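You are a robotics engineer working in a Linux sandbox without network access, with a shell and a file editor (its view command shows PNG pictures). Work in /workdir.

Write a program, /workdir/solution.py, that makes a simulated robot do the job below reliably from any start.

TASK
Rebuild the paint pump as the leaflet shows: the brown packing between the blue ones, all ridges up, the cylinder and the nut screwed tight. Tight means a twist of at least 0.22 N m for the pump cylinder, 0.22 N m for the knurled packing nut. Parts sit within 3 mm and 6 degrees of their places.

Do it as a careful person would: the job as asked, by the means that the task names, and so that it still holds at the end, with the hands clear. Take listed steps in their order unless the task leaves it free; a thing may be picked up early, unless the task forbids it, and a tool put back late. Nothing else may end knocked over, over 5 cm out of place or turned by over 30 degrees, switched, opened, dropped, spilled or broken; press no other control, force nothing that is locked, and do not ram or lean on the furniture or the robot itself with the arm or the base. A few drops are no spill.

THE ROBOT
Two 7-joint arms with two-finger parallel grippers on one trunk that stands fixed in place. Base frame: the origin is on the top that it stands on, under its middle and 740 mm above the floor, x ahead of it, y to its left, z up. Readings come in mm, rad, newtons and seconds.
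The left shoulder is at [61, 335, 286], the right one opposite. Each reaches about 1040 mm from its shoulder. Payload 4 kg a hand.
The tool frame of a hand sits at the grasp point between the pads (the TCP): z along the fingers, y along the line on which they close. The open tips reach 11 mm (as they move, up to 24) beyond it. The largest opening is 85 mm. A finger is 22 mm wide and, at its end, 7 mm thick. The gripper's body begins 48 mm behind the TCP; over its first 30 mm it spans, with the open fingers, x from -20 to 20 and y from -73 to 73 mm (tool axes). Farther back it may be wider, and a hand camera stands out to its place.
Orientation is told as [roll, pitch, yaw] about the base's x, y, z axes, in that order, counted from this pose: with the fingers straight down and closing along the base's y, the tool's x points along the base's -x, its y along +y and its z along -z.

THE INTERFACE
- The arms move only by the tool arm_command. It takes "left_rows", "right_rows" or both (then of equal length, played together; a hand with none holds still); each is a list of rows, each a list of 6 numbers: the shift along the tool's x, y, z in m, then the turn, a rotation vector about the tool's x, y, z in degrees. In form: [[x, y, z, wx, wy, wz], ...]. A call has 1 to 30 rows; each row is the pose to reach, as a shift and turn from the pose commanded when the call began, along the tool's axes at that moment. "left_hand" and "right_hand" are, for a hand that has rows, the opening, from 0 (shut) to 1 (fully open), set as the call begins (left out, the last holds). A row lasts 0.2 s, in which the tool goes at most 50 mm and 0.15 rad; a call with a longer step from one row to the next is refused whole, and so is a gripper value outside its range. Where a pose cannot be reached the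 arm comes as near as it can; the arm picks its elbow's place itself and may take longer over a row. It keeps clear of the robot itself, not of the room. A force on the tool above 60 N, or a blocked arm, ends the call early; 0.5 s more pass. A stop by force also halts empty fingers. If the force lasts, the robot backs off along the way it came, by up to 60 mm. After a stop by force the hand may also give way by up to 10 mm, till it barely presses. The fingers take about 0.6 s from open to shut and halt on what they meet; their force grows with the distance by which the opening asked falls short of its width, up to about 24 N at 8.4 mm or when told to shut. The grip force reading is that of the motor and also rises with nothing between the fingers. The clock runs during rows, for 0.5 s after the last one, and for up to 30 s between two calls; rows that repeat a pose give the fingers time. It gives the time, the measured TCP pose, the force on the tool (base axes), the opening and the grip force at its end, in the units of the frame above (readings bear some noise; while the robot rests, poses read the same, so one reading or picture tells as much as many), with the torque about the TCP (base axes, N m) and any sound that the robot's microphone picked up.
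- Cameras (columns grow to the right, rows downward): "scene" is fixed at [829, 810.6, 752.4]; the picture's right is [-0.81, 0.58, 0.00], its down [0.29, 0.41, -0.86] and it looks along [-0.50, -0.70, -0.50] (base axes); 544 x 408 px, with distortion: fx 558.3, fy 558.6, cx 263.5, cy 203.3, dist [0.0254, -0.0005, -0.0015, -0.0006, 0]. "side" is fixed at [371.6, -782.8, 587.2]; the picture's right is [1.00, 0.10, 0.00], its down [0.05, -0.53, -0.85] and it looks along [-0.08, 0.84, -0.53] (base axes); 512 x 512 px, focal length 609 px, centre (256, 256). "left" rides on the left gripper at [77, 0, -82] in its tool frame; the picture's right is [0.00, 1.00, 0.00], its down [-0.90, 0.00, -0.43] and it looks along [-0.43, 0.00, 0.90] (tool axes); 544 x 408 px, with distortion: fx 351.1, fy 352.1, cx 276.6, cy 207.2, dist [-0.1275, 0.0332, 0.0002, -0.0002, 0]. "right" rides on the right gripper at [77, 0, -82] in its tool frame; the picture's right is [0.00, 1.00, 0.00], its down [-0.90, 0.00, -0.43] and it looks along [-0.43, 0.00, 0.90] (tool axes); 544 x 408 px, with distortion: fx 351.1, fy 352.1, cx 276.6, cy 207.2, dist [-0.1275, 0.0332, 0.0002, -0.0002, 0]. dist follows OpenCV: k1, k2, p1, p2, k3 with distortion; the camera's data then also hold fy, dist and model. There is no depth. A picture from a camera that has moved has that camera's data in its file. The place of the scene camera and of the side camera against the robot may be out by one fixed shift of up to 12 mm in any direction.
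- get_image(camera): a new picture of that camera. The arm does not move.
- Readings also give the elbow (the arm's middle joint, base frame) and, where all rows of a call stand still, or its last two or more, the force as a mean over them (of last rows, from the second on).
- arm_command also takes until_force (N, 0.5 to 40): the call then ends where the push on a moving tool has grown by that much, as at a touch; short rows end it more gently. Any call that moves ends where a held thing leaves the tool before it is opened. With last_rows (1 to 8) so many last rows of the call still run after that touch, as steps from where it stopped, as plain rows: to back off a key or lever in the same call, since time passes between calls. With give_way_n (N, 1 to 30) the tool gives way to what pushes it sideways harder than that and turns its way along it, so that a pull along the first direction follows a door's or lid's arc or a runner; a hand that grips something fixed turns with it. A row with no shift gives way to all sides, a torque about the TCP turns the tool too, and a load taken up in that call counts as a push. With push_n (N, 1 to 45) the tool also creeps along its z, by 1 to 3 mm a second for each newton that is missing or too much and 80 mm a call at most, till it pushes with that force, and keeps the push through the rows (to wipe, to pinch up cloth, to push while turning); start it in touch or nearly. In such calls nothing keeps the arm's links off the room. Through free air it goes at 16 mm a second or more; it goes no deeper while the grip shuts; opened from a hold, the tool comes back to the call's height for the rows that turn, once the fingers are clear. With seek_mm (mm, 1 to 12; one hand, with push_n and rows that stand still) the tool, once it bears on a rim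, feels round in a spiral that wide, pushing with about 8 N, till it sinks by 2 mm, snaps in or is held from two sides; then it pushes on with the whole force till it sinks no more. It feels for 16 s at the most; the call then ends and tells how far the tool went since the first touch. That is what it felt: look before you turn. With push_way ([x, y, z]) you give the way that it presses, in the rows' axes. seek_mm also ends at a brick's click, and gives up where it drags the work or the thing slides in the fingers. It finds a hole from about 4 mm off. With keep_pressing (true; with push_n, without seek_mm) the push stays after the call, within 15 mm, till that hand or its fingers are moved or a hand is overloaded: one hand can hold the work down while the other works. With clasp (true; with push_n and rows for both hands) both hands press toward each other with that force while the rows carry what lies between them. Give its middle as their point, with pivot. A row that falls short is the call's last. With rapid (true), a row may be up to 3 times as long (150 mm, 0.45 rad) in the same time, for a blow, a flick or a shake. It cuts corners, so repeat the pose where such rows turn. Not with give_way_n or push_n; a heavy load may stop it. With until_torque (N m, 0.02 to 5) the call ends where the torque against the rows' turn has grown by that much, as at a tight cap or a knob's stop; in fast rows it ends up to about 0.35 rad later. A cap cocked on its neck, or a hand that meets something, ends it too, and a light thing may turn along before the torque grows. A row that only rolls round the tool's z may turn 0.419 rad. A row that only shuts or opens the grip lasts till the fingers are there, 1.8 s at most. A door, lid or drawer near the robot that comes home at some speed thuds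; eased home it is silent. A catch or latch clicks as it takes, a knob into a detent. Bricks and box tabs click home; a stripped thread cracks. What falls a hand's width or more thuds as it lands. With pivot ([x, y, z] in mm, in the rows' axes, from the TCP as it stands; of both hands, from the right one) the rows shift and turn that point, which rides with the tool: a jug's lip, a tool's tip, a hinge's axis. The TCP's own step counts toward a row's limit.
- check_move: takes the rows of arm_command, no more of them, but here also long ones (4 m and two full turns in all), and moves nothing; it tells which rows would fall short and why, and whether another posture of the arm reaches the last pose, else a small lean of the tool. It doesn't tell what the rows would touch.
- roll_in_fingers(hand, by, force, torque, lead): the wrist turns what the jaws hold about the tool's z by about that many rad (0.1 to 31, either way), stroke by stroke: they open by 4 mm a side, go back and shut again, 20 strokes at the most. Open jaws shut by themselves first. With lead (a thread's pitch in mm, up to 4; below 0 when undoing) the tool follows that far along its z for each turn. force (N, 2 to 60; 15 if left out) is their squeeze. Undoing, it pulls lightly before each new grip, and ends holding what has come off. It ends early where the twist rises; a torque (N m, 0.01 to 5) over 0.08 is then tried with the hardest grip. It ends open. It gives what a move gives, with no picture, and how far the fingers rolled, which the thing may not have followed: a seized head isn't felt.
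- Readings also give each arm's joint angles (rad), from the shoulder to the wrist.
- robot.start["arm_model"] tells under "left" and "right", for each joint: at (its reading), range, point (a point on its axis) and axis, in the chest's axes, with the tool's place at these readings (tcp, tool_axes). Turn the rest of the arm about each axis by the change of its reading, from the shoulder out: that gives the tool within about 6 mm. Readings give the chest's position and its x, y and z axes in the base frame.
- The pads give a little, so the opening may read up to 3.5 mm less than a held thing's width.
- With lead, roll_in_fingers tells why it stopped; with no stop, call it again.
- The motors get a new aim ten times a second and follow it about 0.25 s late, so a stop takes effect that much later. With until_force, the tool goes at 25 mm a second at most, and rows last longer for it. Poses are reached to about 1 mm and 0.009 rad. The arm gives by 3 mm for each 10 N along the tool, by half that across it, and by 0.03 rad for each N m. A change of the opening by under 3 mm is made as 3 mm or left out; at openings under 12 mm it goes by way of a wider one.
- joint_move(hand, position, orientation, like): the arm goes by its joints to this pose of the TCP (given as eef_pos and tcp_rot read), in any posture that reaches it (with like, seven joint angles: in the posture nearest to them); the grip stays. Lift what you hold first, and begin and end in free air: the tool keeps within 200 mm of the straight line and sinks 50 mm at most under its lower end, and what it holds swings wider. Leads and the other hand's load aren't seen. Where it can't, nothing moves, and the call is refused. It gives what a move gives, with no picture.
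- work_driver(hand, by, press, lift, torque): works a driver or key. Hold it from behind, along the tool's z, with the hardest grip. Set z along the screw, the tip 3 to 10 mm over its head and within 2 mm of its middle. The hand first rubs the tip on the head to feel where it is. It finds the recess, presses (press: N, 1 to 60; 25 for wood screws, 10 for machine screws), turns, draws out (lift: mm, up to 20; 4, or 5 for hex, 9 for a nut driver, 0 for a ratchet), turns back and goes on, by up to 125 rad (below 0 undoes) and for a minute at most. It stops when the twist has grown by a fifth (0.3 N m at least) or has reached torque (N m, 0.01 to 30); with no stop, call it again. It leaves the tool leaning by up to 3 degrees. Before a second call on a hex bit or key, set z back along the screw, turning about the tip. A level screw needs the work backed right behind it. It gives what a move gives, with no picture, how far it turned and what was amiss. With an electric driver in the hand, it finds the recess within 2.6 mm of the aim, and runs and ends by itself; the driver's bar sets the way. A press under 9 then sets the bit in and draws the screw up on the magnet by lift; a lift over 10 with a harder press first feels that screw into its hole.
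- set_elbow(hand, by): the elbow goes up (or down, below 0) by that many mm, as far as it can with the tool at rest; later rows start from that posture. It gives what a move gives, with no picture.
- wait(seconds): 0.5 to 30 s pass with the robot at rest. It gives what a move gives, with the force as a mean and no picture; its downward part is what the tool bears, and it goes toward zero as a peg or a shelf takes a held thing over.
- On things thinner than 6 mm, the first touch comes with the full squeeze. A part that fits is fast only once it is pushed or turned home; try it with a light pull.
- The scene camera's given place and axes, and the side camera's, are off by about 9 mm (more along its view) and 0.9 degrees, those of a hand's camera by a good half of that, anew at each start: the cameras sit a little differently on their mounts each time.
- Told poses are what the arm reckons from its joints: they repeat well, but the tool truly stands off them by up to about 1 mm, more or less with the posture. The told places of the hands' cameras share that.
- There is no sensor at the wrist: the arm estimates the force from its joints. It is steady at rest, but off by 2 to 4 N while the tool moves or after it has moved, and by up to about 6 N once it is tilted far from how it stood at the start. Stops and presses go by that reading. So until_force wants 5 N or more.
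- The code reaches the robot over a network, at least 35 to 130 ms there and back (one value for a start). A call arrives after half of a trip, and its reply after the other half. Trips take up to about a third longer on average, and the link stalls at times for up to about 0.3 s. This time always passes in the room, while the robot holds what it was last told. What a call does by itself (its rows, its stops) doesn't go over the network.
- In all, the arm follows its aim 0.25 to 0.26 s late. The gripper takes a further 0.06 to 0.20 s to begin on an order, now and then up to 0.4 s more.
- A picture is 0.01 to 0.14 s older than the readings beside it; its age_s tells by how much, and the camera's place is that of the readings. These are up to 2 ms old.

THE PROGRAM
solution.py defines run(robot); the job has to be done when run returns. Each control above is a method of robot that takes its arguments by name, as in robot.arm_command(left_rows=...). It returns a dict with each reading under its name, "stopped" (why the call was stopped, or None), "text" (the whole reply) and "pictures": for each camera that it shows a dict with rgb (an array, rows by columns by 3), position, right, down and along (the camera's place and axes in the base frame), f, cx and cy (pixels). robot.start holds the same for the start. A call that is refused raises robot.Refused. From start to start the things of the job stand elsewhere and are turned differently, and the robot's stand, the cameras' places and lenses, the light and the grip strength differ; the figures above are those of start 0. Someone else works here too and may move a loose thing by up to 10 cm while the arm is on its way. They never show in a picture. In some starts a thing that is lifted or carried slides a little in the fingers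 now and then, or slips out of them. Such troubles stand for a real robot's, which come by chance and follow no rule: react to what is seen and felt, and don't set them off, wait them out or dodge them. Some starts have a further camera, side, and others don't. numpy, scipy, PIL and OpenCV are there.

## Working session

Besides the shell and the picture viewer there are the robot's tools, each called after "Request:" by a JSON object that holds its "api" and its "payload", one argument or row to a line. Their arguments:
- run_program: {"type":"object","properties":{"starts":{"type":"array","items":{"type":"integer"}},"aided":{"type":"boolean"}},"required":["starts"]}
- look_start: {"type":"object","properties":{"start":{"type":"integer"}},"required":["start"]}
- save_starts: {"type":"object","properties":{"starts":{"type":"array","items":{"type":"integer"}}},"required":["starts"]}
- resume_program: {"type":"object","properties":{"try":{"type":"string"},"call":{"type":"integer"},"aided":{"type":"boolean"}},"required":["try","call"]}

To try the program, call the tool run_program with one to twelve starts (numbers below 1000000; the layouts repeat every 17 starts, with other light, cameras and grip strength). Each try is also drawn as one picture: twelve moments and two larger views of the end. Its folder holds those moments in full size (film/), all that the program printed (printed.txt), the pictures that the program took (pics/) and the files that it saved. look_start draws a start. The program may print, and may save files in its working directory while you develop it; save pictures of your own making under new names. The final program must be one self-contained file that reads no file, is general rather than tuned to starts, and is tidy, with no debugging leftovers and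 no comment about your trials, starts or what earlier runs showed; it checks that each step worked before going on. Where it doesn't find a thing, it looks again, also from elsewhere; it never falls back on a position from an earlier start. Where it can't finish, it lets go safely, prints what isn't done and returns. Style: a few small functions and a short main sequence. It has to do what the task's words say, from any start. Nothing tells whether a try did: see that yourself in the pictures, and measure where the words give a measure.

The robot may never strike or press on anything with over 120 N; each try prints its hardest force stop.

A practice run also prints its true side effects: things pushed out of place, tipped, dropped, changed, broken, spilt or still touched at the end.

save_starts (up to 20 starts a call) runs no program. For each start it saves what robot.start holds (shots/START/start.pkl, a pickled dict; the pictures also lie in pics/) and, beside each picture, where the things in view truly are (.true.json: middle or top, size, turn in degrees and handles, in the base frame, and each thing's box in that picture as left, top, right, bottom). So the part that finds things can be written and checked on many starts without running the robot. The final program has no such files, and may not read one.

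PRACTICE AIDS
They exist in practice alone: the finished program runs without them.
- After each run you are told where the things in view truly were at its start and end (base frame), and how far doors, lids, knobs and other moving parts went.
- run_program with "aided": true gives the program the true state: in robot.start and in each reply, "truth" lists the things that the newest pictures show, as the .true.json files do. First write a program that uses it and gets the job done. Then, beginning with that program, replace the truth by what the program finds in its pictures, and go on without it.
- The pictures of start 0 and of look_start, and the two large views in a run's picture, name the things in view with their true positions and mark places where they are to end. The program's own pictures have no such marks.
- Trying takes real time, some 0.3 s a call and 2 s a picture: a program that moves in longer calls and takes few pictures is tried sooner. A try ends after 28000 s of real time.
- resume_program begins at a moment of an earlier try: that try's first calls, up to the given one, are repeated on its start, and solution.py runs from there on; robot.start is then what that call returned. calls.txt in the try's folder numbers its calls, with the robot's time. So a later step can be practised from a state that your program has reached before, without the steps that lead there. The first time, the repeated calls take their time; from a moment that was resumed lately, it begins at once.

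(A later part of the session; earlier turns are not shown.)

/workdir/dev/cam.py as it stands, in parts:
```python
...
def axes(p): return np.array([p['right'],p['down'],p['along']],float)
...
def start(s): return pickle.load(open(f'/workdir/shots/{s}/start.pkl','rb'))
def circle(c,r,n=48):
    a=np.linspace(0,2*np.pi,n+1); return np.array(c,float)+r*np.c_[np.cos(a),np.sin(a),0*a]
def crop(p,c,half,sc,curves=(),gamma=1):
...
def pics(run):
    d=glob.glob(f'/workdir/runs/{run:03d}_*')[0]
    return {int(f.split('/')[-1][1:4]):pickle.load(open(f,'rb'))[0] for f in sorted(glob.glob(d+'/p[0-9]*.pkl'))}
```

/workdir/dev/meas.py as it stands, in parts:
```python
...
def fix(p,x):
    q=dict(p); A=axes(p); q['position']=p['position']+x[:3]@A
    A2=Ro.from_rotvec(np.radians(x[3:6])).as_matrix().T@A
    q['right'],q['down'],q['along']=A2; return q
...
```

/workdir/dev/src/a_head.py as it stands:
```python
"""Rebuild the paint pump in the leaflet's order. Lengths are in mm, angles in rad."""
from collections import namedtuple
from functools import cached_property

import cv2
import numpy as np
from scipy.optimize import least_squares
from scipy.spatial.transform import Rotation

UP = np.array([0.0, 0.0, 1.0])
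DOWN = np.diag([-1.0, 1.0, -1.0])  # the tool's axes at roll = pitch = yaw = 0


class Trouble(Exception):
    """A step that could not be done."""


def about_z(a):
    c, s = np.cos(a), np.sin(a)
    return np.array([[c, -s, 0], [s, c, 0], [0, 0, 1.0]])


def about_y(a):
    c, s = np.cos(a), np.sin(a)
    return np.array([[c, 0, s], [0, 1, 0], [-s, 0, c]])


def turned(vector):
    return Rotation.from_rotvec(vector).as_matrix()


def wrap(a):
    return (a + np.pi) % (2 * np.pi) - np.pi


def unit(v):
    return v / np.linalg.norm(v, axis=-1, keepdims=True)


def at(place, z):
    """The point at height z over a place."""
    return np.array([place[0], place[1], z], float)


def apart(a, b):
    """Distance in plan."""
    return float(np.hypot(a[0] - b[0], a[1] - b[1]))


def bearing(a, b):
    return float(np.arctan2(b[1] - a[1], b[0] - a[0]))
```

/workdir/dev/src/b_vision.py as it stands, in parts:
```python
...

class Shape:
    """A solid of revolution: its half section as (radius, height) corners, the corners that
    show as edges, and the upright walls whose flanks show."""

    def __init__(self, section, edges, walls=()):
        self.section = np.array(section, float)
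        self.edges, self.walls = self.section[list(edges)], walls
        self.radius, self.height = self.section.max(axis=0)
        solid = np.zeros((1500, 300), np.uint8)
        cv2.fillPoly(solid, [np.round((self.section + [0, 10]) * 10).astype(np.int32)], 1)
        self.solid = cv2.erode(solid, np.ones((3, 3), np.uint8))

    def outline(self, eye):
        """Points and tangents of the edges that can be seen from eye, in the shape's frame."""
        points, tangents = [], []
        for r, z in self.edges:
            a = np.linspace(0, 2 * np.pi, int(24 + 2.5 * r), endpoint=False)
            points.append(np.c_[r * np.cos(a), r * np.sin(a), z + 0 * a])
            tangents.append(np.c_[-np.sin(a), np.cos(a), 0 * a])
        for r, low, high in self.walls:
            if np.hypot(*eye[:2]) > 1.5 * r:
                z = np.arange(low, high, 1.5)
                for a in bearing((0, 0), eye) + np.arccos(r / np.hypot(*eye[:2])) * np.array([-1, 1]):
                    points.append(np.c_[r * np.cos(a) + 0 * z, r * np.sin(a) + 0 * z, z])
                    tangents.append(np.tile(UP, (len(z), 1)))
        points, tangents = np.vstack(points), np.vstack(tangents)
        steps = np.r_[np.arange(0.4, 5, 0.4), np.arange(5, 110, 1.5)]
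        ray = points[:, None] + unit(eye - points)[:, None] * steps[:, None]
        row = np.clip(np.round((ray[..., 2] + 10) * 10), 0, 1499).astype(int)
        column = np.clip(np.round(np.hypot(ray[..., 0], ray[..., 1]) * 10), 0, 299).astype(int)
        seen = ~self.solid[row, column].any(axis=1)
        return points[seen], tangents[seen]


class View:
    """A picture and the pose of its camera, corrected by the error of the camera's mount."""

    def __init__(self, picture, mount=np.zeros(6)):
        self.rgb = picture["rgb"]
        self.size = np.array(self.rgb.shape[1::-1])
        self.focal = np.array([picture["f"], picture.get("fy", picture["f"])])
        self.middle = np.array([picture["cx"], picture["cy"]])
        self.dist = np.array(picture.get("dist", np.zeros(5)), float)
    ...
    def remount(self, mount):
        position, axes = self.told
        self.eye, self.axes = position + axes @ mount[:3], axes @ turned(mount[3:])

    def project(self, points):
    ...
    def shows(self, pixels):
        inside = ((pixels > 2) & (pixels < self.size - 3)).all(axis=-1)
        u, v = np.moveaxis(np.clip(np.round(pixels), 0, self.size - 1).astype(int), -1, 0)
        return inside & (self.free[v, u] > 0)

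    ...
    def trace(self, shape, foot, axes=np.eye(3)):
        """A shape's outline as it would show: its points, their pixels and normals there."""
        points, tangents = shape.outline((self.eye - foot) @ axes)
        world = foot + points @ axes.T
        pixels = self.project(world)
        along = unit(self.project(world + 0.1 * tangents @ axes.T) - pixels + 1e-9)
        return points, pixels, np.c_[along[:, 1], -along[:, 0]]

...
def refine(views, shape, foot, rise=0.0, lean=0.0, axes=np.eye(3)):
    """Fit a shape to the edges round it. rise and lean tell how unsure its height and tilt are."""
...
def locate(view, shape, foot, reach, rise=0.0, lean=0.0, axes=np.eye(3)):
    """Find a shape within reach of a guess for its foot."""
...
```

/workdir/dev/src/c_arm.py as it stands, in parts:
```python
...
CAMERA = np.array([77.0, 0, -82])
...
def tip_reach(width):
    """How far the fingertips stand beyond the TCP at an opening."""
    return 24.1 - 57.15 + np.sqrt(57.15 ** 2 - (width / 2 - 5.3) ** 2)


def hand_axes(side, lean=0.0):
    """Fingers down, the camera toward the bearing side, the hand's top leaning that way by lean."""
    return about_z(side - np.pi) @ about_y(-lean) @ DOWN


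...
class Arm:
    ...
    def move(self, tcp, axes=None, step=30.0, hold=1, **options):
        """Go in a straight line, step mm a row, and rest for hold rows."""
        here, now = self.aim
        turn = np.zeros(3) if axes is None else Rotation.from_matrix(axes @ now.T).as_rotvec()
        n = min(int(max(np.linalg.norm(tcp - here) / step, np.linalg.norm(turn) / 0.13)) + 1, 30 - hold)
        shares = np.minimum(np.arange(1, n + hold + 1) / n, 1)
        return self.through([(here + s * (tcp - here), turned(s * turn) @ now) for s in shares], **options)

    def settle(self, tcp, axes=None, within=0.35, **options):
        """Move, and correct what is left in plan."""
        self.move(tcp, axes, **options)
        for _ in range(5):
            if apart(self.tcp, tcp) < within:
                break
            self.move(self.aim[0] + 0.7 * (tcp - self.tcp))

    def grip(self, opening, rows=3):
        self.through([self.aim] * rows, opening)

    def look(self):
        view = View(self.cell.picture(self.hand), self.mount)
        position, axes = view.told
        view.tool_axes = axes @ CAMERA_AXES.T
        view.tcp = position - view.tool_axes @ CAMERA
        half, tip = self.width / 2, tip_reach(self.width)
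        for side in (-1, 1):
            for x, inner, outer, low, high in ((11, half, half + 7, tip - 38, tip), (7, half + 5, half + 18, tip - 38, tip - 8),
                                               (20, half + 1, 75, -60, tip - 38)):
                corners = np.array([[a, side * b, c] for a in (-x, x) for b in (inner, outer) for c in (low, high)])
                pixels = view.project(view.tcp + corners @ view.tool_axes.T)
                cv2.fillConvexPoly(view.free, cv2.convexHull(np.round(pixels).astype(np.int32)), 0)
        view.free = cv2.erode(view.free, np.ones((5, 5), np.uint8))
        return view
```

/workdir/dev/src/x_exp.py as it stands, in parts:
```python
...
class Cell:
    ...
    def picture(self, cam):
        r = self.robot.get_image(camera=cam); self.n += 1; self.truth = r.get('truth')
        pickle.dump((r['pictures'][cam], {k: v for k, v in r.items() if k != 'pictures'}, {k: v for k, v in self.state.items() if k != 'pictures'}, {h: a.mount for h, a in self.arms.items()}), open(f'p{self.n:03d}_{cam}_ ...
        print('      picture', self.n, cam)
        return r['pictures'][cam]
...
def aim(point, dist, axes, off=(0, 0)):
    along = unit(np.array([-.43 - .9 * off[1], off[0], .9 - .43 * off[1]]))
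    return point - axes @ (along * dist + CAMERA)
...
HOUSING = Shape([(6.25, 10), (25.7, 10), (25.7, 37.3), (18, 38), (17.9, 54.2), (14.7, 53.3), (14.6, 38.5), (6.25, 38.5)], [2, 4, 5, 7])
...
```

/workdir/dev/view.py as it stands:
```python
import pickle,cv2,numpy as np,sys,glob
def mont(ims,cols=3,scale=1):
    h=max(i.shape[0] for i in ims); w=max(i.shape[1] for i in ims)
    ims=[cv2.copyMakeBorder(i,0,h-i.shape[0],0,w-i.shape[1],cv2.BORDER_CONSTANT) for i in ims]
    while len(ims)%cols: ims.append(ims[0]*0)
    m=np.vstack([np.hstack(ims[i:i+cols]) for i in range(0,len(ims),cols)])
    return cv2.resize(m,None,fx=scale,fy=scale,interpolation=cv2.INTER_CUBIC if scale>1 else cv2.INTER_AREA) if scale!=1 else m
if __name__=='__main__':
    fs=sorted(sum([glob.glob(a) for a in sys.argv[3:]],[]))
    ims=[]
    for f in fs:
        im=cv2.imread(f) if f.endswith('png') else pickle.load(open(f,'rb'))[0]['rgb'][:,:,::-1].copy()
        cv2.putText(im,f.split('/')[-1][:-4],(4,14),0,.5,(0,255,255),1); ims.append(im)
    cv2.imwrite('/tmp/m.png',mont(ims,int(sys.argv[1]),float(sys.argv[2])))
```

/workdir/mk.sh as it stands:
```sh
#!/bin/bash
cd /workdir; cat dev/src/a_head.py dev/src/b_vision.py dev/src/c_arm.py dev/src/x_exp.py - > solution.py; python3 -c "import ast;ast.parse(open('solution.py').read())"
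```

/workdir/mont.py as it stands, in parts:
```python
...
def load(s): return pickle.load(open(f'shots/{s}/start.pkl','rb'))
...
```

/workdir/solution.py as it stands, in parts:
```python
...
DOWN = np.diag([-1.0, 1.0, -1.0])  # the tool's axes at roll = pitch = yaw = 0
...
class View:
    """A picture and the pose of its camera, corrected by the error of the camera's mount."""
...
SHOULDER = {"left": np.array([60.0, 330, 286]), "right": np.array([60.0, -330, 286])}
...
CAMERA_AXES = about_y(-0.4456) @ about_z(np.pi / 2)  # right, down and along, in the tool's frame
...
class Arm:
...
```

```bash
cd /workdir && python3 - <<'E'
import sys; sys.path.insert(0,'/workdir')
from solution import *
np.set_printoptions(suppress=True,linewidth=200)
for k in range(17):
    s=pickle.load(open(f'shots/{k}/start.pkl','rb')); o=[]
    for h in ('left','right'):
        p=s['pictures'][h]; v=View(p); A=v.told[1]@CAMERA_AXES.T
        B=Rotation.from_euler("xyz", s[h+"_tcp_rot"]).as_matrix() @ DOWN
        o+=[((v.told[0]-s[h+'_eef_pos'])@A).round(2),(Rotation.from_matrix(B.T@A).as_rotvec()*1000).round(1),p['f'],p['cx'],p['cy']]
    print(k,*o,list(s['pictures']))
E
```

```text
0 [ 76.61  -0.22 -81.79] [ 0.   0.1 -2.4] 351.1 276.6 207.2 [ 75.81   1.14 -81.1 ] [ 0.   0.8 -3.9] 351.1 276.6 207.2 ['scene', 'right', 'left', 'side']
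1 [ 76.88   0.04 -81.75] [0.5 0.8 1.4] 351.1 276.6 207.2 [ 76.48   0.85 -80.94] [0.2 0.9 1.9] 351.1 276.6 207.2 ['scene', 'right', 'left', 'side']
2 [ 77.09   0.82 -82.01] [ 1.3 -0.1 -0.4] 351.1 276.6 207.2 [ 77.82   0.34 -81.17] [ 0.9 -0.2 -1.4] 351.1 276.6 207.2 ['scene', 'right', 'left', 'side']
3 [ 77.46  -0.28 -81.55] [0.2 1.5 0.8] 351.1 276.6 207.2 [ 77.02  -1.16 -81.18] [-0.5  0.8  1.3] 351.1 276.6 207.2 ['scene', 'right', 'left', 'side']
4 [ 77.3    0.38 -81.58] [-1.2 -1.1 -2.1] 351.1 276.6 207.2 [ 77.47   0.34 -80.64] [-1.5 -0.4 -1.5] 351.1 276.6 207.2 ['scene', 'right', 'left', 'side']
5 [ 77.02   0.37 -81.49] [ 0.6  2.2 -1. ] 351.1 276.6 207.2 [ 77.41   0.78 -81.09] [0.4 2.1 0.9] 351.1 276.6 207.2 ['scene', 'right', 'left', 'side']
6 [ 76.74  -0.39 -81.56] [ 1.2  1.8 -0.1] 351.1 276.6 207.2 [ 76.47   0.64 -81.25] [ 2.4  2.  -0.7] 351.1 276.6 207.2 ['scene', 'right', 'left', 'side']
7 [ 77.16   0.33 -81.74] [-0.4  0.2  0.5] 351.1 276.6 207.2 [ 77.54  -0.12 -81.26] [1.3 0.  0.2] 351.1 276.6 207.2 ['scene', 'right', 'left', 'side']
8 [ 76.83  -0.57 -81.56] [-0.8 -2.8  1. ] 351.1 276.6 207.2 [ 75.85  -0.93 -81.23] [-0.1 -1.   1.8] 351.1 276.6 207.2 ['scene', 'right', 'left', 'side']
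9 [ 76.6    0.31 -81.59] [-0.7 -1.2  0.6] 351.1 276.6 207.2 [ 80.02   0.92 -79.68] [ 0.2 -1.  -0.5] 351.1 276.6 207.2 ['scene', 'right', 'left', 'side']
10 [ 76.84  -0.67 -81.57] [0.8 1.7 1.4] 351.1 276.6 207.2 [ 75.91   0.38 -80.99] [0.3 1.4 0.8] 351.1 276.6 207.2 ['scene', 'right', 'left', 'side']
11 [ 76.71  -0.2  -81.59] [ 0.2  2.1 -0.9] 351.1 276.6 207.2 [ 75.83   0.3  -81.07] [ 0.4  1.6 -0.4] 351.1 276.6 207.2 ['scene', 'right', 'left', 'side']
12 [ 76.79  -0.51 -81.81] [-0.4  1.1 -0.7] 351.1 276.6 207.2 [ 76.11  -0.77 -81.1 ] [-0.7  1.3  0.4] 351.1 276.6 207.2 ['scene', 'right', 'left', 'side']
13 [ 77.25   0.5  -81.75] [-0.2 -0.7 -1.1] 351.1 276.6 207.2 [ 77.73  -0.54 -81.37] [0.2 0.3 0. ] 351.1 276.6 207.2 ['scene', 'right', 'left', 'side']
14 [ 77.29  -0.09 -81.6 ] [ 0.6  0.7 -0.7] 351.1 276.6 207.2 [ 77.07  -1.46 -81.12] [ 1.   1.  -0.2] 351.1 276.6 207.2 ['scene', 'right', 'left', 'side']
15 [ 76.83   0.68 -81.76] [0.2 0.4 0.2] 351.1 276.6 207.2 [ 77.48   1.07 -81.31] [-0.  -0.5 -0.9] 351.1 276.6 207.2 ['scene', 'right', 'left', 'side']
16 [ 77.17   0.21 -81.34] [-0.3  3.3  1.6] 351.1 276.6 207.2 [ 78.01  -0.25 -81.01] [-0.3  1.8  0.9] 351.1 276.6 207.2 ['scene', 'right', 'left', 'side']
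```

```bash
cd /workdir && python3 - <<'E'
s=open('dev/src/c_arm.py').read()
old=s[s.index('        view = View(self.cell.picture(self.hand), self.mount)'):s.index('        half, tip = self.width / 2')]
new='''        view = View(self.cell.picture(self.hand))
        view.tcp, view.tool_axes = self.tcp, view.told[1] @ CAMERA_AXES.T
        view.told = view.tcp + view.tool_axes @ CAMERA, view.told[1]
        view.remount(self.mount)
'''
s=s.replace(old,new)
open('dev/src/c_arm.py','w').write(s)
s=open('dev/src/x_exp.py').read()
s+='''
SEAT=Shape([(5.3,0),(13.85,0),(13.85,5.7),(5.3,5.7)],[1,2])
GUIDE=Shape([(9.15,0),(13.85,0),(13.85,23),(9.15,23),(0,22.9),(0,20),(9.15,20)],[1,2,3],[(13.85,1,22)])
def tips(arm, place, z, w): return at(place, z + tip_reach(w))
def inhand(arm, shape, foot_local, rise=1., lean=.03):
    v = arm.look()
    fx = locate(v, shape, v.tcp + v.tool_axes @ foot_local, 3, rise, lean)
    loc = (fx.foot - v.tcp) @ v.tool_axes
    print('in hand', loc.round(2), np.degrees(fx.axes[:2,2]).round(1), round(fx.score,2))
    return loc
def see(arm, shape, foot, reach=5, rise=1., lean=0.):
    v = arm.look(); fx = locate(v, shape, foot, reach, rise, lean)
    print('seen', fx.foot.round(2), np.degrees(fx.axes[:2,2]).round(1), round(fx.score,2)); return fx.foot
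'''
open('dev/src/x_exp.py','w').write(s)
E
./mk.sh <<'E'
def run(robot):
    c=Cell(robot); L,R=c.arms['left'],c.arms['right']
    L.mount=np.r_[2.91,-1.04,6.44,np.radians([-.1,-.21,-.23])]
    ax=hand_axes(-.4); H=np.array([116.1,-69.8,0])
    L.move(np.array([306,-144,80.]),ax,opening=40)
    P=see(L,SEAT,np.array([307,-144,19.]))
    L.settle(tips(L,P,28,28))
    P=see(L,SEAT,P)
    L.settle(tips(L,P,21.5,28),step=5)
    L.grip(0,4); L.look()
    loc=(P-L.tcp)@L.axes; print(loc)
    L.move(L.aim[0]+[0,0,12],step=4)
    L.move(at(P,130))
    loc=inhand(L,SEAT,loc)
    L.move(at(H,130),step=45)
    H=see(L,HOUSING,H)
    L.move(at(H,56+20)-ax@loc)
    H=see(L,HOUSING,H); loc=inhand(L,SEAT,loc)
    L.settle(at(H,56)-ax@loc)
    L.look()
    L.move(at(H,48)-ax@loc,step=1.,until_force=5)
    L.look()
    L.grip(36,4); L.look()
    L.move(at(H,110)); L.look()
    L.move(aim(at(H,45),140,ax,(0,-.4))); L.look()
E
```

```text
(no output)
```

Request:
{"api": "resume_program", "payload": {
  "try": "007_start0",
  "call": 56
}}

```text
start 0: the program ran to its end; ended at 105 s after 34 calls; force stops 0; side effects: none; picture: runs/010_start0/film.png
truly, at the start (base frame, mm): valve seat middle [306.0, -144.0, 22.0], turned 80.0 degrees; valve ball middle [294.0, -213.0, 26.0], turned 80.0 degrees; ball guide middle [282.0, -282.0, 21.0], turned 80.0 degrees; black seal middle [235.0, -157.0, 21.0], turned 80.0 degrees; piston rod middle [217.0, -245.0, 70.0], turned 80.0 degrees; green gland middle [302.0, 171.0, 22.0], turned 87.0 degrees; blue packing middle [224.0, 45.0, 21.0], turned 87.0 degrees; brown packing middle [298.0, 106.0, 21.0], turned 87.0 degrees; blue packing middle [228.0, 110.0, 21.0], turned 87.0 degrees; brass gland middle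 [232.0, 174.0, 23.0], turned 87.0 degrees; pump cylinder middle [-21.0, -145.0, 52.0], turned 69.0 degrees; knurled packing nut middle [48.0, 109.0, 13.0], turned 65.0 degrees; packing board middle [263.0, 108.0, 11.0], turned 87.0 degrees; valve parts board middle [260.0, -207.0, 15.0], turned 80.0 degrees
truly, at the end (base frame, mm): valve seat middle [115.0, -70.0, 41.0], turned 83.0 degrees; valve ball middle [294.0, -213.0, 26.0], turned 80.0 degrees; ball guide middle [282.0, -282.0, 21.0], turned 80.0 degrees; black seal middle [235.0, -157.0, 21.0], turned 80.0 degrees; piston rod middle [217.0, -245.0, 70.0], turned 80.0 degrees; green gland middle [302.0, 171.0, 22.0], turned 87.0 degrees; blue packing middle [224.0, 45.0, 21.0], turned 87.0 degrees; brown packing middle [298.0, 106.0, 21.0], turned 87.0 degrees; blue packing middle [228.0, 110.0, 21.0], turned 87.0 degrees; brass gland middle [232.0, 174.0, 23.0], turned 87.0 degrees; pump cylinder middle [-21.0, -145.0, 52.0], turned 69.0 degrees; knurled packing nut middle [48.0, 109.0, 13.0], turned 65.0 degrees; leaflet middle [-181.0, 3.0, 133.0], turned 92.0 degrees; packing board middle [263.0, 108.0, 11.0], turned 87.0 degrees; valve parts board middle [260.0, -207.0, 15.0], turned 80.0 degrees
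w 39.6 0.0 F [-0.3, 0.7, 0.6] T [-0.15, 0.12, 0.19]
   11   84.2 arm_c l [305.5, -142.2, 45.2] [0.0, -0.002, 2.742] w 39.6 0.0 F [-0.1, 1.0, 0.7] T [-0.2, 0.12, 0.21]
   13   85.2 arm_c l [306.4, -142.9, 45.4] [0.0, -0.002, 2.742] w 39.6 0.0 F [-0.3, 0.3, 0.0] T [-0.02, 0.09, 0.26]
   14   86.2 arm_c l [306.4, -143.0, 45.5] [0.0, -0.002, 2.742] w 39.6 0.1 F [-0.3, 0.2, 0.0] T [-0.03, 0.09, 0.25]
   15   87.2 arm_c l [305.7, -142.5, 44.2] [0.0, -0.002, 2.742] w 39.6 0.1 F [0.3, 1.2, 1.1] T [-0.11, 0.19, 0.26]
   18   89.0 arm_c l [305.7, -142.5, 44.2] [0.0, -0.002, 2.742] w 27.2 23.5 F [0.2, 1.3, 1.1] T [-0.11, 0.19, 0.26]
      picture 3 left
[ 0.2560166   0.18578635 27.15746494]
   23   90.7 arm_c l [305.1, -142.8, 56.5] [0.0, -0.002, 2.742] w 27.2 23.9 F [-0.5, 0.9, -0.7] T [-0.07, 0.13, 0.17]
   27   92.1 arm_c l [305.7, -142.1, 130.9] [0.0, -0.002, 2.742] w 27.2 24.2 F [-0.1, 1.3, -1.4] T [-0.27, 0.13, 0.35]
      picture 4 left
in hand [ 1.29 -0.27 25.86] [-2.9  0.1] 0.79
   32   94.0 arm_c l [116.1, -68.5, 130.9] [0.0, -0.002, 2.744] w 27.2 23.4 F [0.6, -1.3, -1.0] T [0.18, 0.18, 0.1]
      picture 5 left
seen [115.69 -69.6   -0.21] [-0. -0.] 0.82
   35   95.2 arm_c l [115.2, -68.6, 102.6] [0.0, -0.002, 2.742] w 27.2 23.8 F [-0.6, 1.3, 0.7] T [-0.18, 0.09, 0.28]
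      picture 6 left
seen [116.2  -69.69   0.42] [-0. -0.] 0.7
      picture 7 left
in hand [ 1.48 -0.34 25.58] [-3.1  0.4] 0.74
   40   96.5 arm_c l [114.5, -68.3, 82.8] [0.002, -0.002, 2.742] w 27.2 23.4 F [-0.9, 2.1, 0.4] T [-0.23, -0.17, 0.19]
   43   97.5 arm_c l [115.4, -69.0, 81.4] [0.0, -0.002, 2.742] w 27.2 23.7 F [0.1, 0.5, 0.4] T [0.08, 0.14, 0.25]
   44   98.5 arm_c l [114.8, -69.7, 81.6] [0.0, -0.002, 2.742] w 27.2 23.9 F [0.4, 1.9, 0.6] T [-0.03, 0.21, 0.25]
      picture 8 left
   49  100.7 arm_c l [114.4, -69.1, 77.5] [0.0, -0.002, 2.742] w 27.2 23.2 F [-1.0, 0.7, 1.5] T [-0.02, 0.13, 0.22] stopped in row 8 (left hand): the force on the tool changed by as much as was asked; the commanded pose now lies on the row's line, as far along as the tool got
      picture 9 left
   53  102.4 arm_c l [114.4, -69.1, 77.5] [0.0, -0.002, 2.742] w 36.4 0.1 F [-0.9, 0.8, 1.1] T [-0.07, 0.14, 0.22]
      picture 10 left
   57  103.7 arm_c l [116.4, -68.7, 110.1] [0.002, -0.002, 2.744] w 36.0 0.0 F [-0.1, 0.7, -0.7] T [-0.15, -0.02, 0.15]
      picture 11 left
   60  105.2 arm_c l [54.1, -42.5, 103.1] [0.0, -0.002, 2.735] w 36.0 0.0 F [2.1, 0.7, 0.5] T [-0.19, 0.38, 0.24]
      picture 12 left
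```

```bash
cd /workdir && cat runs/010_start0/printed.txt | cut -c1-200;  python3 dev/view.py 4 0.9 'runs/010_start0/p*pkl'
```

```text
    1   77.8 arm_c l [306.3, -143.8, 80.5] [0.002, -0.002, 2.742] w 39.6 0.0 F [0.2, 0.4, 0.5] T [0.07, 0.11, 0.15]
      picture 1 left
seen [ 305.72 -142.79   16.59] [-0.  0.] 0.93
    4   78.9 arm_c l [305.0, -142.2, 51.8] [0.0, -0.002, 2.742] w 39.6 0.0 F [-0.8, 1.2, -0.4] T [-0.06, 0.02, 0.3]
    5   79.9 arm_c l [306.2, -142.8, 51.9] [0.0, -0.002, 2.742] w 39.6 0.2 F [-0.3, 0.3, 0.0] T [0.04, 0.0, 0.29]
    7   80.9 arm_c l [306.1, -142.8, 50.5] [0.0, -0.002, 2.742] w 39.6 0.1 F [0.8, 1.3, 0.2] T [-0.14, 0.26, 0.36]
    8   81.9 arm_c l [306.0, -142.8, 51.6] [0.002, -0.002, 2.742] w 39.6 0.0 F [-0.1, 0.0, 0.4] T [0.19, 0.12, 0.37]
      picture 2 left
seen [ 305.81 -142.75   17.04] [-0.  0.] 0.91
   10   83.2 arm_c l [305.5, -142.1, 44.9] [0.0, -0.002, 2.742] w 39.6 0.0 F [-0.3, 0.7, 0.6] T [-0.15, 0.12, 0.19]
   11   84.2 arm_c l [305.5, -142.2, 45.2] [0.0, -0.002, 2.742] w 39.6 0.0 F [-0.1, 1.0, 0.7] T [-0.2, 0.12, 0.21]
   13   85.2 arm_c l [306.4, -142.9, 45.4] [0.0, -0.002, 2.742] w 39.6 0.0 F [-0.3, 0.3, 0.0] T [-0.02, 0.09, 0.26]
   14   86.2 arm_c l [306.4, -143.0, 45.5] [0.0, -0.002, 2.742] w 39.6 0.1 F [-0.3, 0.2, 0.0] T [-0.03, 0.09, 0.25]
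   15   87.2 arm_c l [305.7, -142.5, 44.2] [0.0, -0.002, 2.742] w 39.6 0.1 F [0.3, 1.2, 1.1] T [-0.11, 0.19, 0.26]
   18   89.0 arm_c l [305.7, -142.5, 44.2] [0.0, -0.002, 2.742] w 27.2 23.5 F [0.2, 1.3, 1.1] T [-0.11, 0.19, 0.26]
      picture 3 left
[ 0.2560166   0.18578635 27.15746494]
   23   90.7 arm_c l [305.1, -142.8, 56.5] [0.0, -0.002, 2.742] w 27.2 23.9 F [-0.5, 0.9, -0.7] T [-0.07, 0.13, 0.17]
   27   92.1 arm_c l [305.7, -142.1, 130.9] [0.0, -0.002, 2.742] w 27.2 24.2 F [-0.1, 1.3, -1.4] T [-0.27, 0.13, 0.35]
      picture 4 left
in hand [ 1.29 -0.27 25.86] [-2.9  0.1] 0.79
   32   94.0 arm_c l [116.1, -68.5, 130.9] [0.0, -0.002, 2.744] w 27.2 23.4 F [0.6, -1.3, -1.0] T [0.18, 0.18, 0.1]
      picture 5 left
seen [115.69 -69.6   -0.21] [-0. -0.] 0.82
   35   95.2 arm_c l [115.2, -68.6, 102.6] [0.0, -0.002, 2.742] w 27.2 23.8 F [-0.6, 1.3, 0.7] T [-0.18, 0.09, 0.28]
      picture 6 left
seen [116.2  -69.69   0.42] [-0. -0.] 0.7
      picture 7 left
in hand [ 1.48 -0.34 25.58] [-3.1  0.4] 0.74
   40   96.5 arm_c l [114.5, -68.3, 82.8] [0.002, -0.002, 2.742] w 27.2 23.4 F [-0.9, 2.1, 0.4] T [-0.23, -0.17, 0.19]
   43   97.5 arm_c l [115.4, -69.0, 81.4] [0.0, -0.002, 2.742] w 27.2 23.7 F [0.1, 0.5, 0.4] T [0.08, 0.14, 0.25]
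   44   98.5 arm_c l [114.8, -69.7, 81.6] [0.0, -0.002, 2.742] w 27.2 23.9 F [0.4, 1.9, 0.6] T [-0.03, 0.21, 0.25]
      picture 8 left
   49  100.7 arm_c l [114.4, -69.1, 77.5] [0.0, -0.002, 2.742] w 27.2 23.2 F [-1.0, 0.7, 1.5] T [-0.02, 0.13, 0.22] stopped in row 8 (left hand): the force on the tool changed by as much as was asked;
      picture 9 left
   53  102.4 arm_c l [114.4, -69.1, 77.5] [0.0, -0.002, 2.742] w 36.4 0.1 F [-0.9, 0.8, 1.1] T [-0.07, 0.14, 0.22]
      picture 10 left
   57  103.7 arm_c l [116.4, -68.7, 110.1] [0.002, -0.002, 2.744] w 36.0 0.0 F [-0.1, 0.7, -0.7] T [-0.15, -0.02, 0.15]
      picture 11 left
   60  105.2 arm_c l [54.1, -42.5, 103.1] [0.0, -0.002, 2.735] w 36.0 0.0 F [2.1, 0.7, 0.5] T [-0.19, 0.38, 0.24]
      picture 12 left
```

View /tmp/m.png

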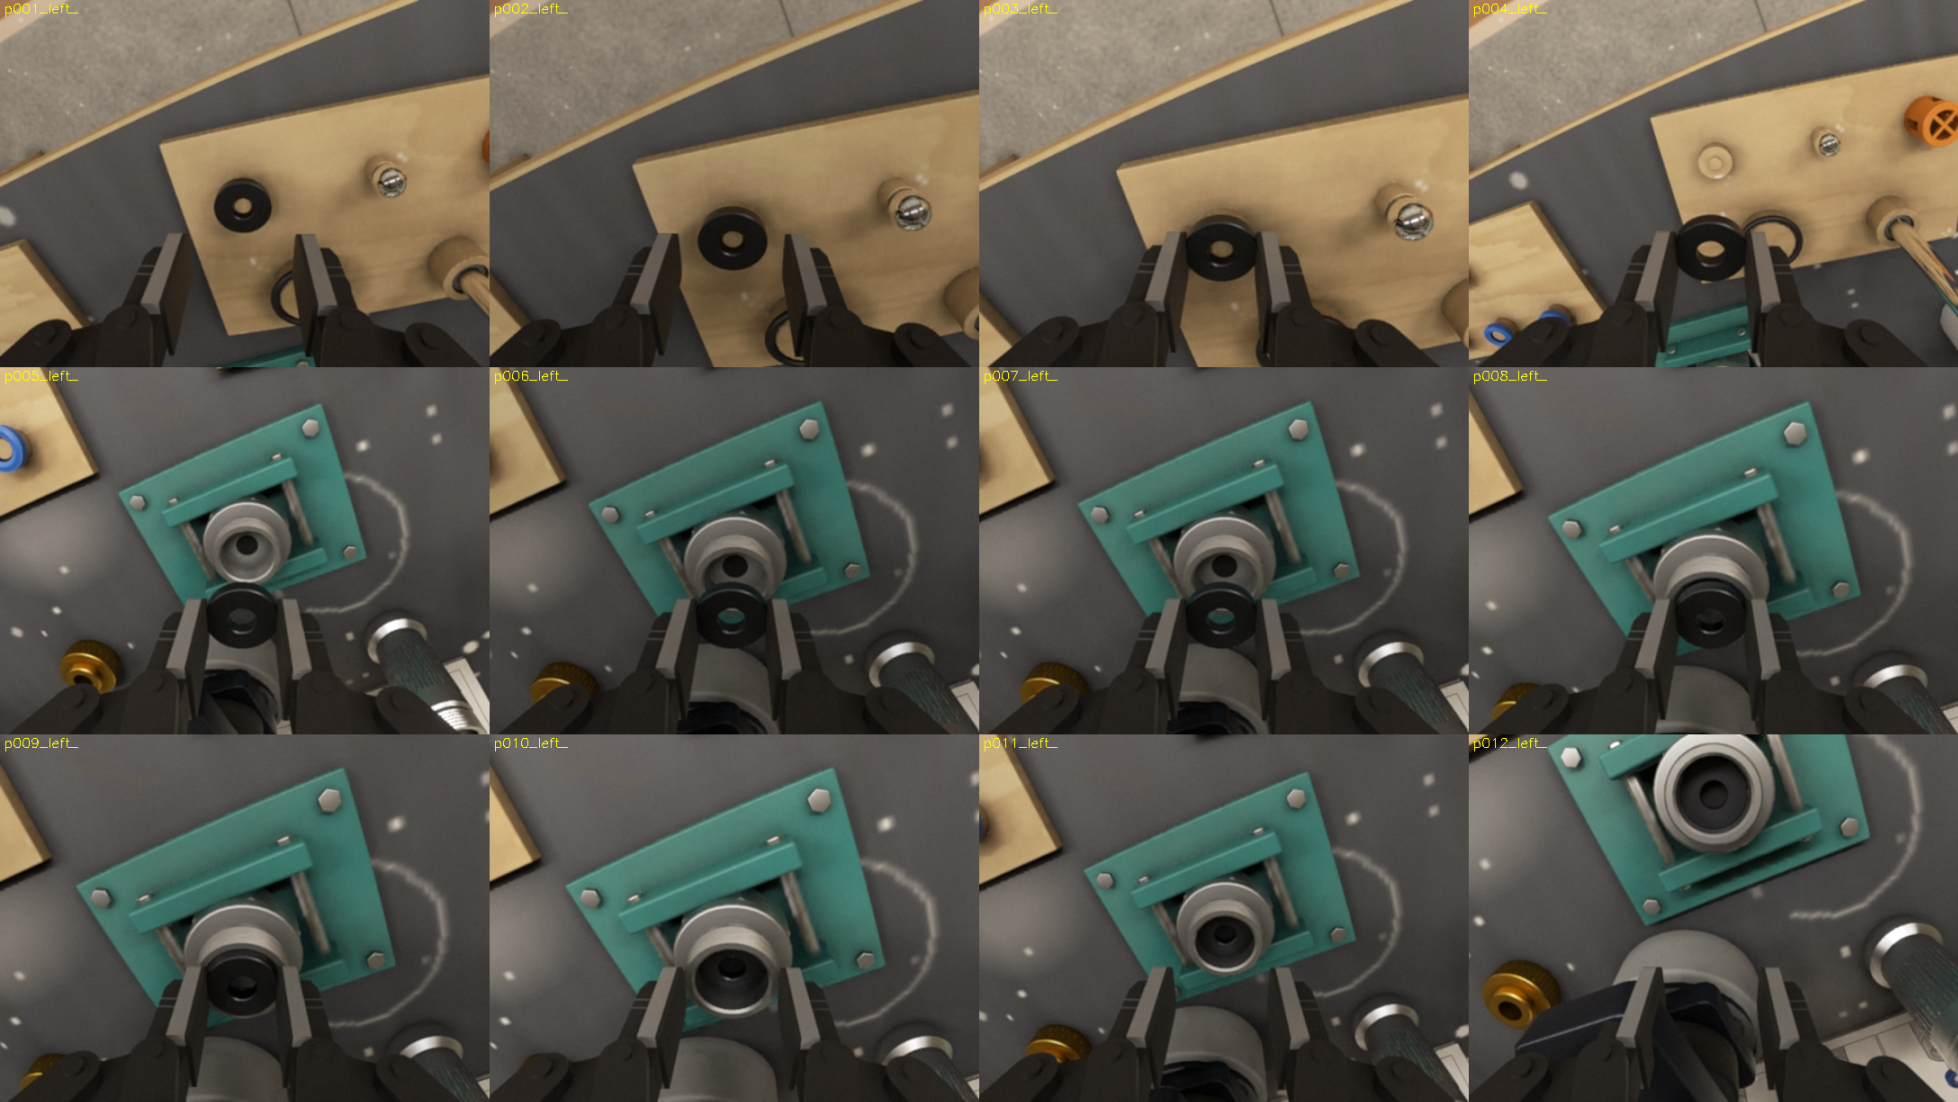

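```bash
cd /workdir/dev && cat > m5.py <<'E'
from meas import *; from view import mont
V=pics(7); W=pics(10); cal=np.load('/tmp/cal7.npy')
ims=[crop(fix(p,cal),np.array([295.5,-212.8,22]),40,4) for p in [V[8],V[9],V[10],V[11],V[12],V[13],V[14],V[15],W[1],W[2],W[3],V[19]]]
ims+=[crop(fix(p,cal),np.array([236.5,-156.8,21]),80,2) for p in [V[7],V[8],V[9],V[11],V[14],V[15]]]
ims+=[crop(fix(p,cal),np.array([218.5,-244.8,125]),40,4) for p in [V[16],V[17],V[18],V[19]]]
cv2.imwrite('/tmp/m.png',mont(ims,6))
E
python3 m5.py
```

```text
(no output)
```

View /tmp/m.png

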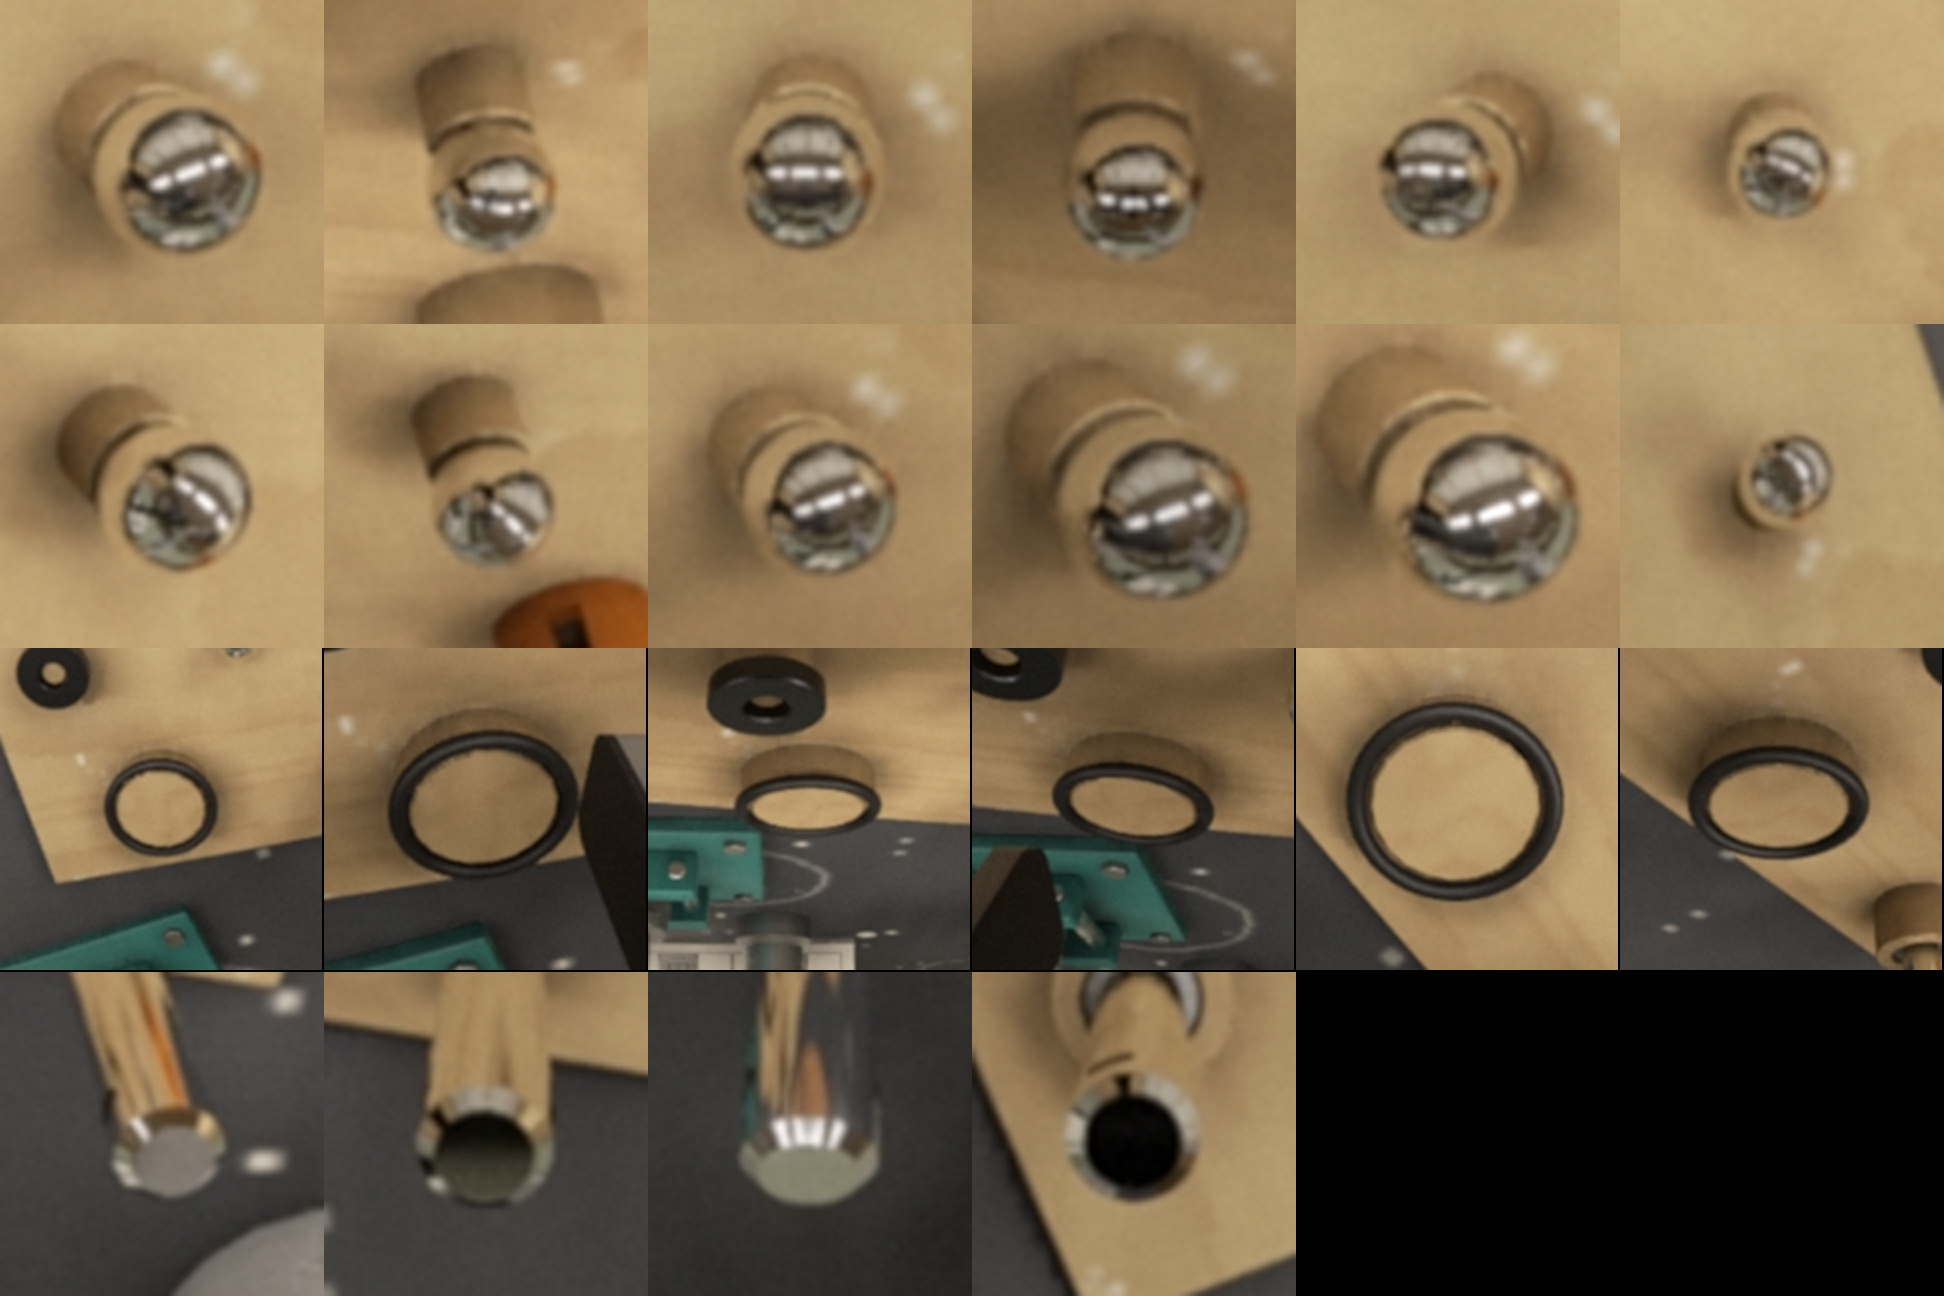

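```bash
cd /workdir && python3 - <<'E'
s=open('dev/src/b_vision.py').read()
a=s.index('class Shape:'); b=s.index('class View:')
s=s[:a]+'''class Shape:
    """A solid of revolution: its half section as (radius, height) corners, the corners that
    show as edges, and the upright walls whose flanks show."""

    def __init__(self, section, edges, walls=()):
        self.section = np.array(section, float)
        self.edges, self.walls = self.section[list(edges)], walls
        self.radius, self.height = self.section.max(axis=0)
        solid = np.zeros((1500, 300), np.uint8)
        cv2.fillPoly(solid, [np.round((self.section + [0, 10]) * 10).astype(np.int32)], 1)
        self.solid = cv2.erode(solid, np.ones((3, 3), np.uint8))

    def outline(self, eye):
        """Points and tangents of the edges that can be seen from eye, in the shape's frame."""
        points, tangents = [], []
        for r, z in self.edges:
            out = spokes(24 + 2.5 * r)
            points.append(r * out + z * UP)
            tangents.append(np.cross(UP, out))
        for r, low, high in self.walls:
            if np.hypot(*eye[:2]) > 1.5 * r:
                z = np.arange(low, high, 1.5)
                for a in bearing((0, 0), eye) + np.arccos(r / np.hypot(*eye[:2])) * np.array([-1, 1]):
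                    points.append(np.c_[r * np.cos(a) + 0 * z, r * np.sin(a) + 0 * z, z])
                    tangents.append(np.tile(UP, (len(z), 1)))
        points, tangents = np.vstack(points), np.vstack(tangents)
        steps = np.r_[np.arange(0.4, 5, 0.4), np.arange(5, 110, 1.5)]
        ray = points[:, None] + unit(eye - points)[:, None] * steps[:, None]
        row = np.clip(np.round((ray[..., 2] + 10) * 10), 0, 1499).astype(int)
        column = np.clip(np.round(np.hypot(ray[..., 0], ray[..., 1]) * 10), 0, 299).astype(int)
        seen = ~self.solid[row, column].any(axis=1)
        return points[seen], tangents[seen]


class Torus(Shape):
    def __init__(self, radius, height):
        self.radius, self.height, self.edges = radius, height, np.array([[radius - height / 2, height / 2]])

    def outline(self, eye):
        out = spokes(80)
        middle = out * self.edges[0, 0] + self.edges[0, 1] * UP
        across = unit(np.cross(np.cross(UP, out), eye - middle)) * self.height / 2
        return np.vstack([middle + across, middle - across]), np.tile(np.cross(UP, out), (2, 1))


class MirrorBall(Shape):
    """What shows of a polished ball is the mirrored rim of what it rests on."""

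    def __init__(self, radius):
        self.radius, self.height, self.edges = radius, 2 * radius, np.array([[0, 1.5 * radius]])

    def outline(self, eye):
        points = self.radius * (UP + unit(unit(eye - self.radius * UP) + unit(spokes(48) - 0.17 * UP)))
        return points, unit(np.roll(points, -1, axis=0) - np.roll(points, 1, axis=0))


'''+s[b:]
open('dev/src/b_vision.py','w').write(s)
s=open('dev/src/a_head.py').read()
s=s.replace('def at(place, z):','''def spokes(n):
    """Level unit vectors all round."""
    a = np.linspace(0, 2 * np.pi, int(n), endpoint=False)
    return np.c_[np.cos(a), np.sin(a), 0 * a]


def at(place, z):''')
open('dev/src/a_head.py','w').write(s)
s=open('dev/src/x_exp.py').read()
s+='''
BALL=MirrorBall(8); SEAL=Torus(24,4)
ROD=Shape([(0,0),(10,0),(10,16),(7,16),(7,119.5),(5,122),(0,122)],[4,5])
SOCKET=Shape([(0,0),(16,0),(16,20),(10.8,20),(10.8,15),(7,15),(7,120),(0,120)],[2,3])
'''
open('dev/src/x_exp.py','w').write(s)
E
./mk.sh </dev/null; cat > dev/dv.py <<'E'
import sys,glob,pickle; sys.path.insert(0,'/workdir'); sys.path.insert(0,'/workdir/dev')
from solution import *
from view import mont
np.set_printoptions(precision=2,suppress=True,linewidth=200)
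def load(run,k,mount=None):
    f=glob.glob(f'/workdir/runs/{run:03d}_*/p{k:03d}_*.pkl')[0]; p,r,s,m=pickle.load(open(f,'rb')); h=f.split('_')[-2]
    if h not in SHOULDER: return View(p)
    class C:
        state=s
        def picture(self,h): return p
    a=Arm.__new__(Arm); a.cell=C(); a.hand=h; a.mount=m[h] if mount is None else mount
    try: return a.look()
    except Exception as e: raise
def show(v,items,centre,half=40,sc=4,gamma=1):
    u,w=np.round(v.project(centre)).astype(int)
    im=cv2.getRectSubPix(v.rgb[:,:,::-1].copy(),(2*half+1,2*half+1),(float(u),float(w)))
    im=cv2.resize(im,None,fx=sc,fy=sc,interpolation=cv2.INTER_CUBIC)
    if gamma!=1: im=((im/255.)**gamma*255).astype(np.uint8)
    for sh,fx in items:
        _,px,_=v.trace(sh,fx[0],fx[1]); px=px[v.shows(px)]
        for q in (px-[u-half,w-half]+.5)*sc-.5: cv2.circle(im,tuple(np.round(q).astype(int).tolist()),1,(255,0,255),-1)
    return im
E
cd dev; cat > m6.py <<'E'
from dv import *
M=np.r_[2.91,-1.04,6.44,np.radians([-.1,-.21,-.23])]
ims=[]
for sh,P,ks,half,sc in ((BALL,[295,-213,18],(8,9,10,11,12,13),40,4),(SEAL,[235,-157,19],(7,8,9,11,14,15),80,2),(ROD,[217,-245,9],(16,17,18,19),40,4)):
    for k in ks:
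        v=load(7,k,M); fx=locate(v,sh,np.array(P,float),6); print(k,fx.foot,round(fx.score,2))
        ims.append(show(v,[(sh,fx)],fx.foot+UP*sh.edges[0,1],half,sc))
    fx=refine([load(7,k,M) for k in ks],sh,fx.foot,rise=5); print('all',fx.foot)
cv2.imwrite('/tmp/m.png',mont(ims,6))
E
python3 m6.py
```

```text
8 [ 294.72 -212.04   18.  ] 0.7
9 [ 295.06 -211.92   18.  ] 0.6
10 [ 294.57 -212.24   18.  ] 0.62
11 [ 302.87 -211.8    18.  ] 0.55
12 [ 295.92 -213.14   18.  ] 0.63
13 [ 296.07 -212.29   18.  ] 0.61
all [ 295.7  -212.43   17.88]
7 [ 236.13 -156.12   19.  ] 0.87
8 [ 235.39 -156.2    19.  ] 0.8
9 [ 234.63 -155.9    19.  ] 0.81
11 [ 235.5  -156.06   19.  ] 0.79
14 [ 236.33 -154.95   19.  ] 0.84
15 [ 235.11 -156.3    19.  ] 0.85
all [ 235.16 -156.16   18.87]
16 [ 217.65 -244.44    9.  ] 0.58
17 [ 217.94 -244.25    9.  ] 0.56
18 [ 217.78 -244.23    9.  ] 0.68
19 [ 217.69 -244.3     9.  ] 0.75
all [ 217.81 -244.25    9.02]
```

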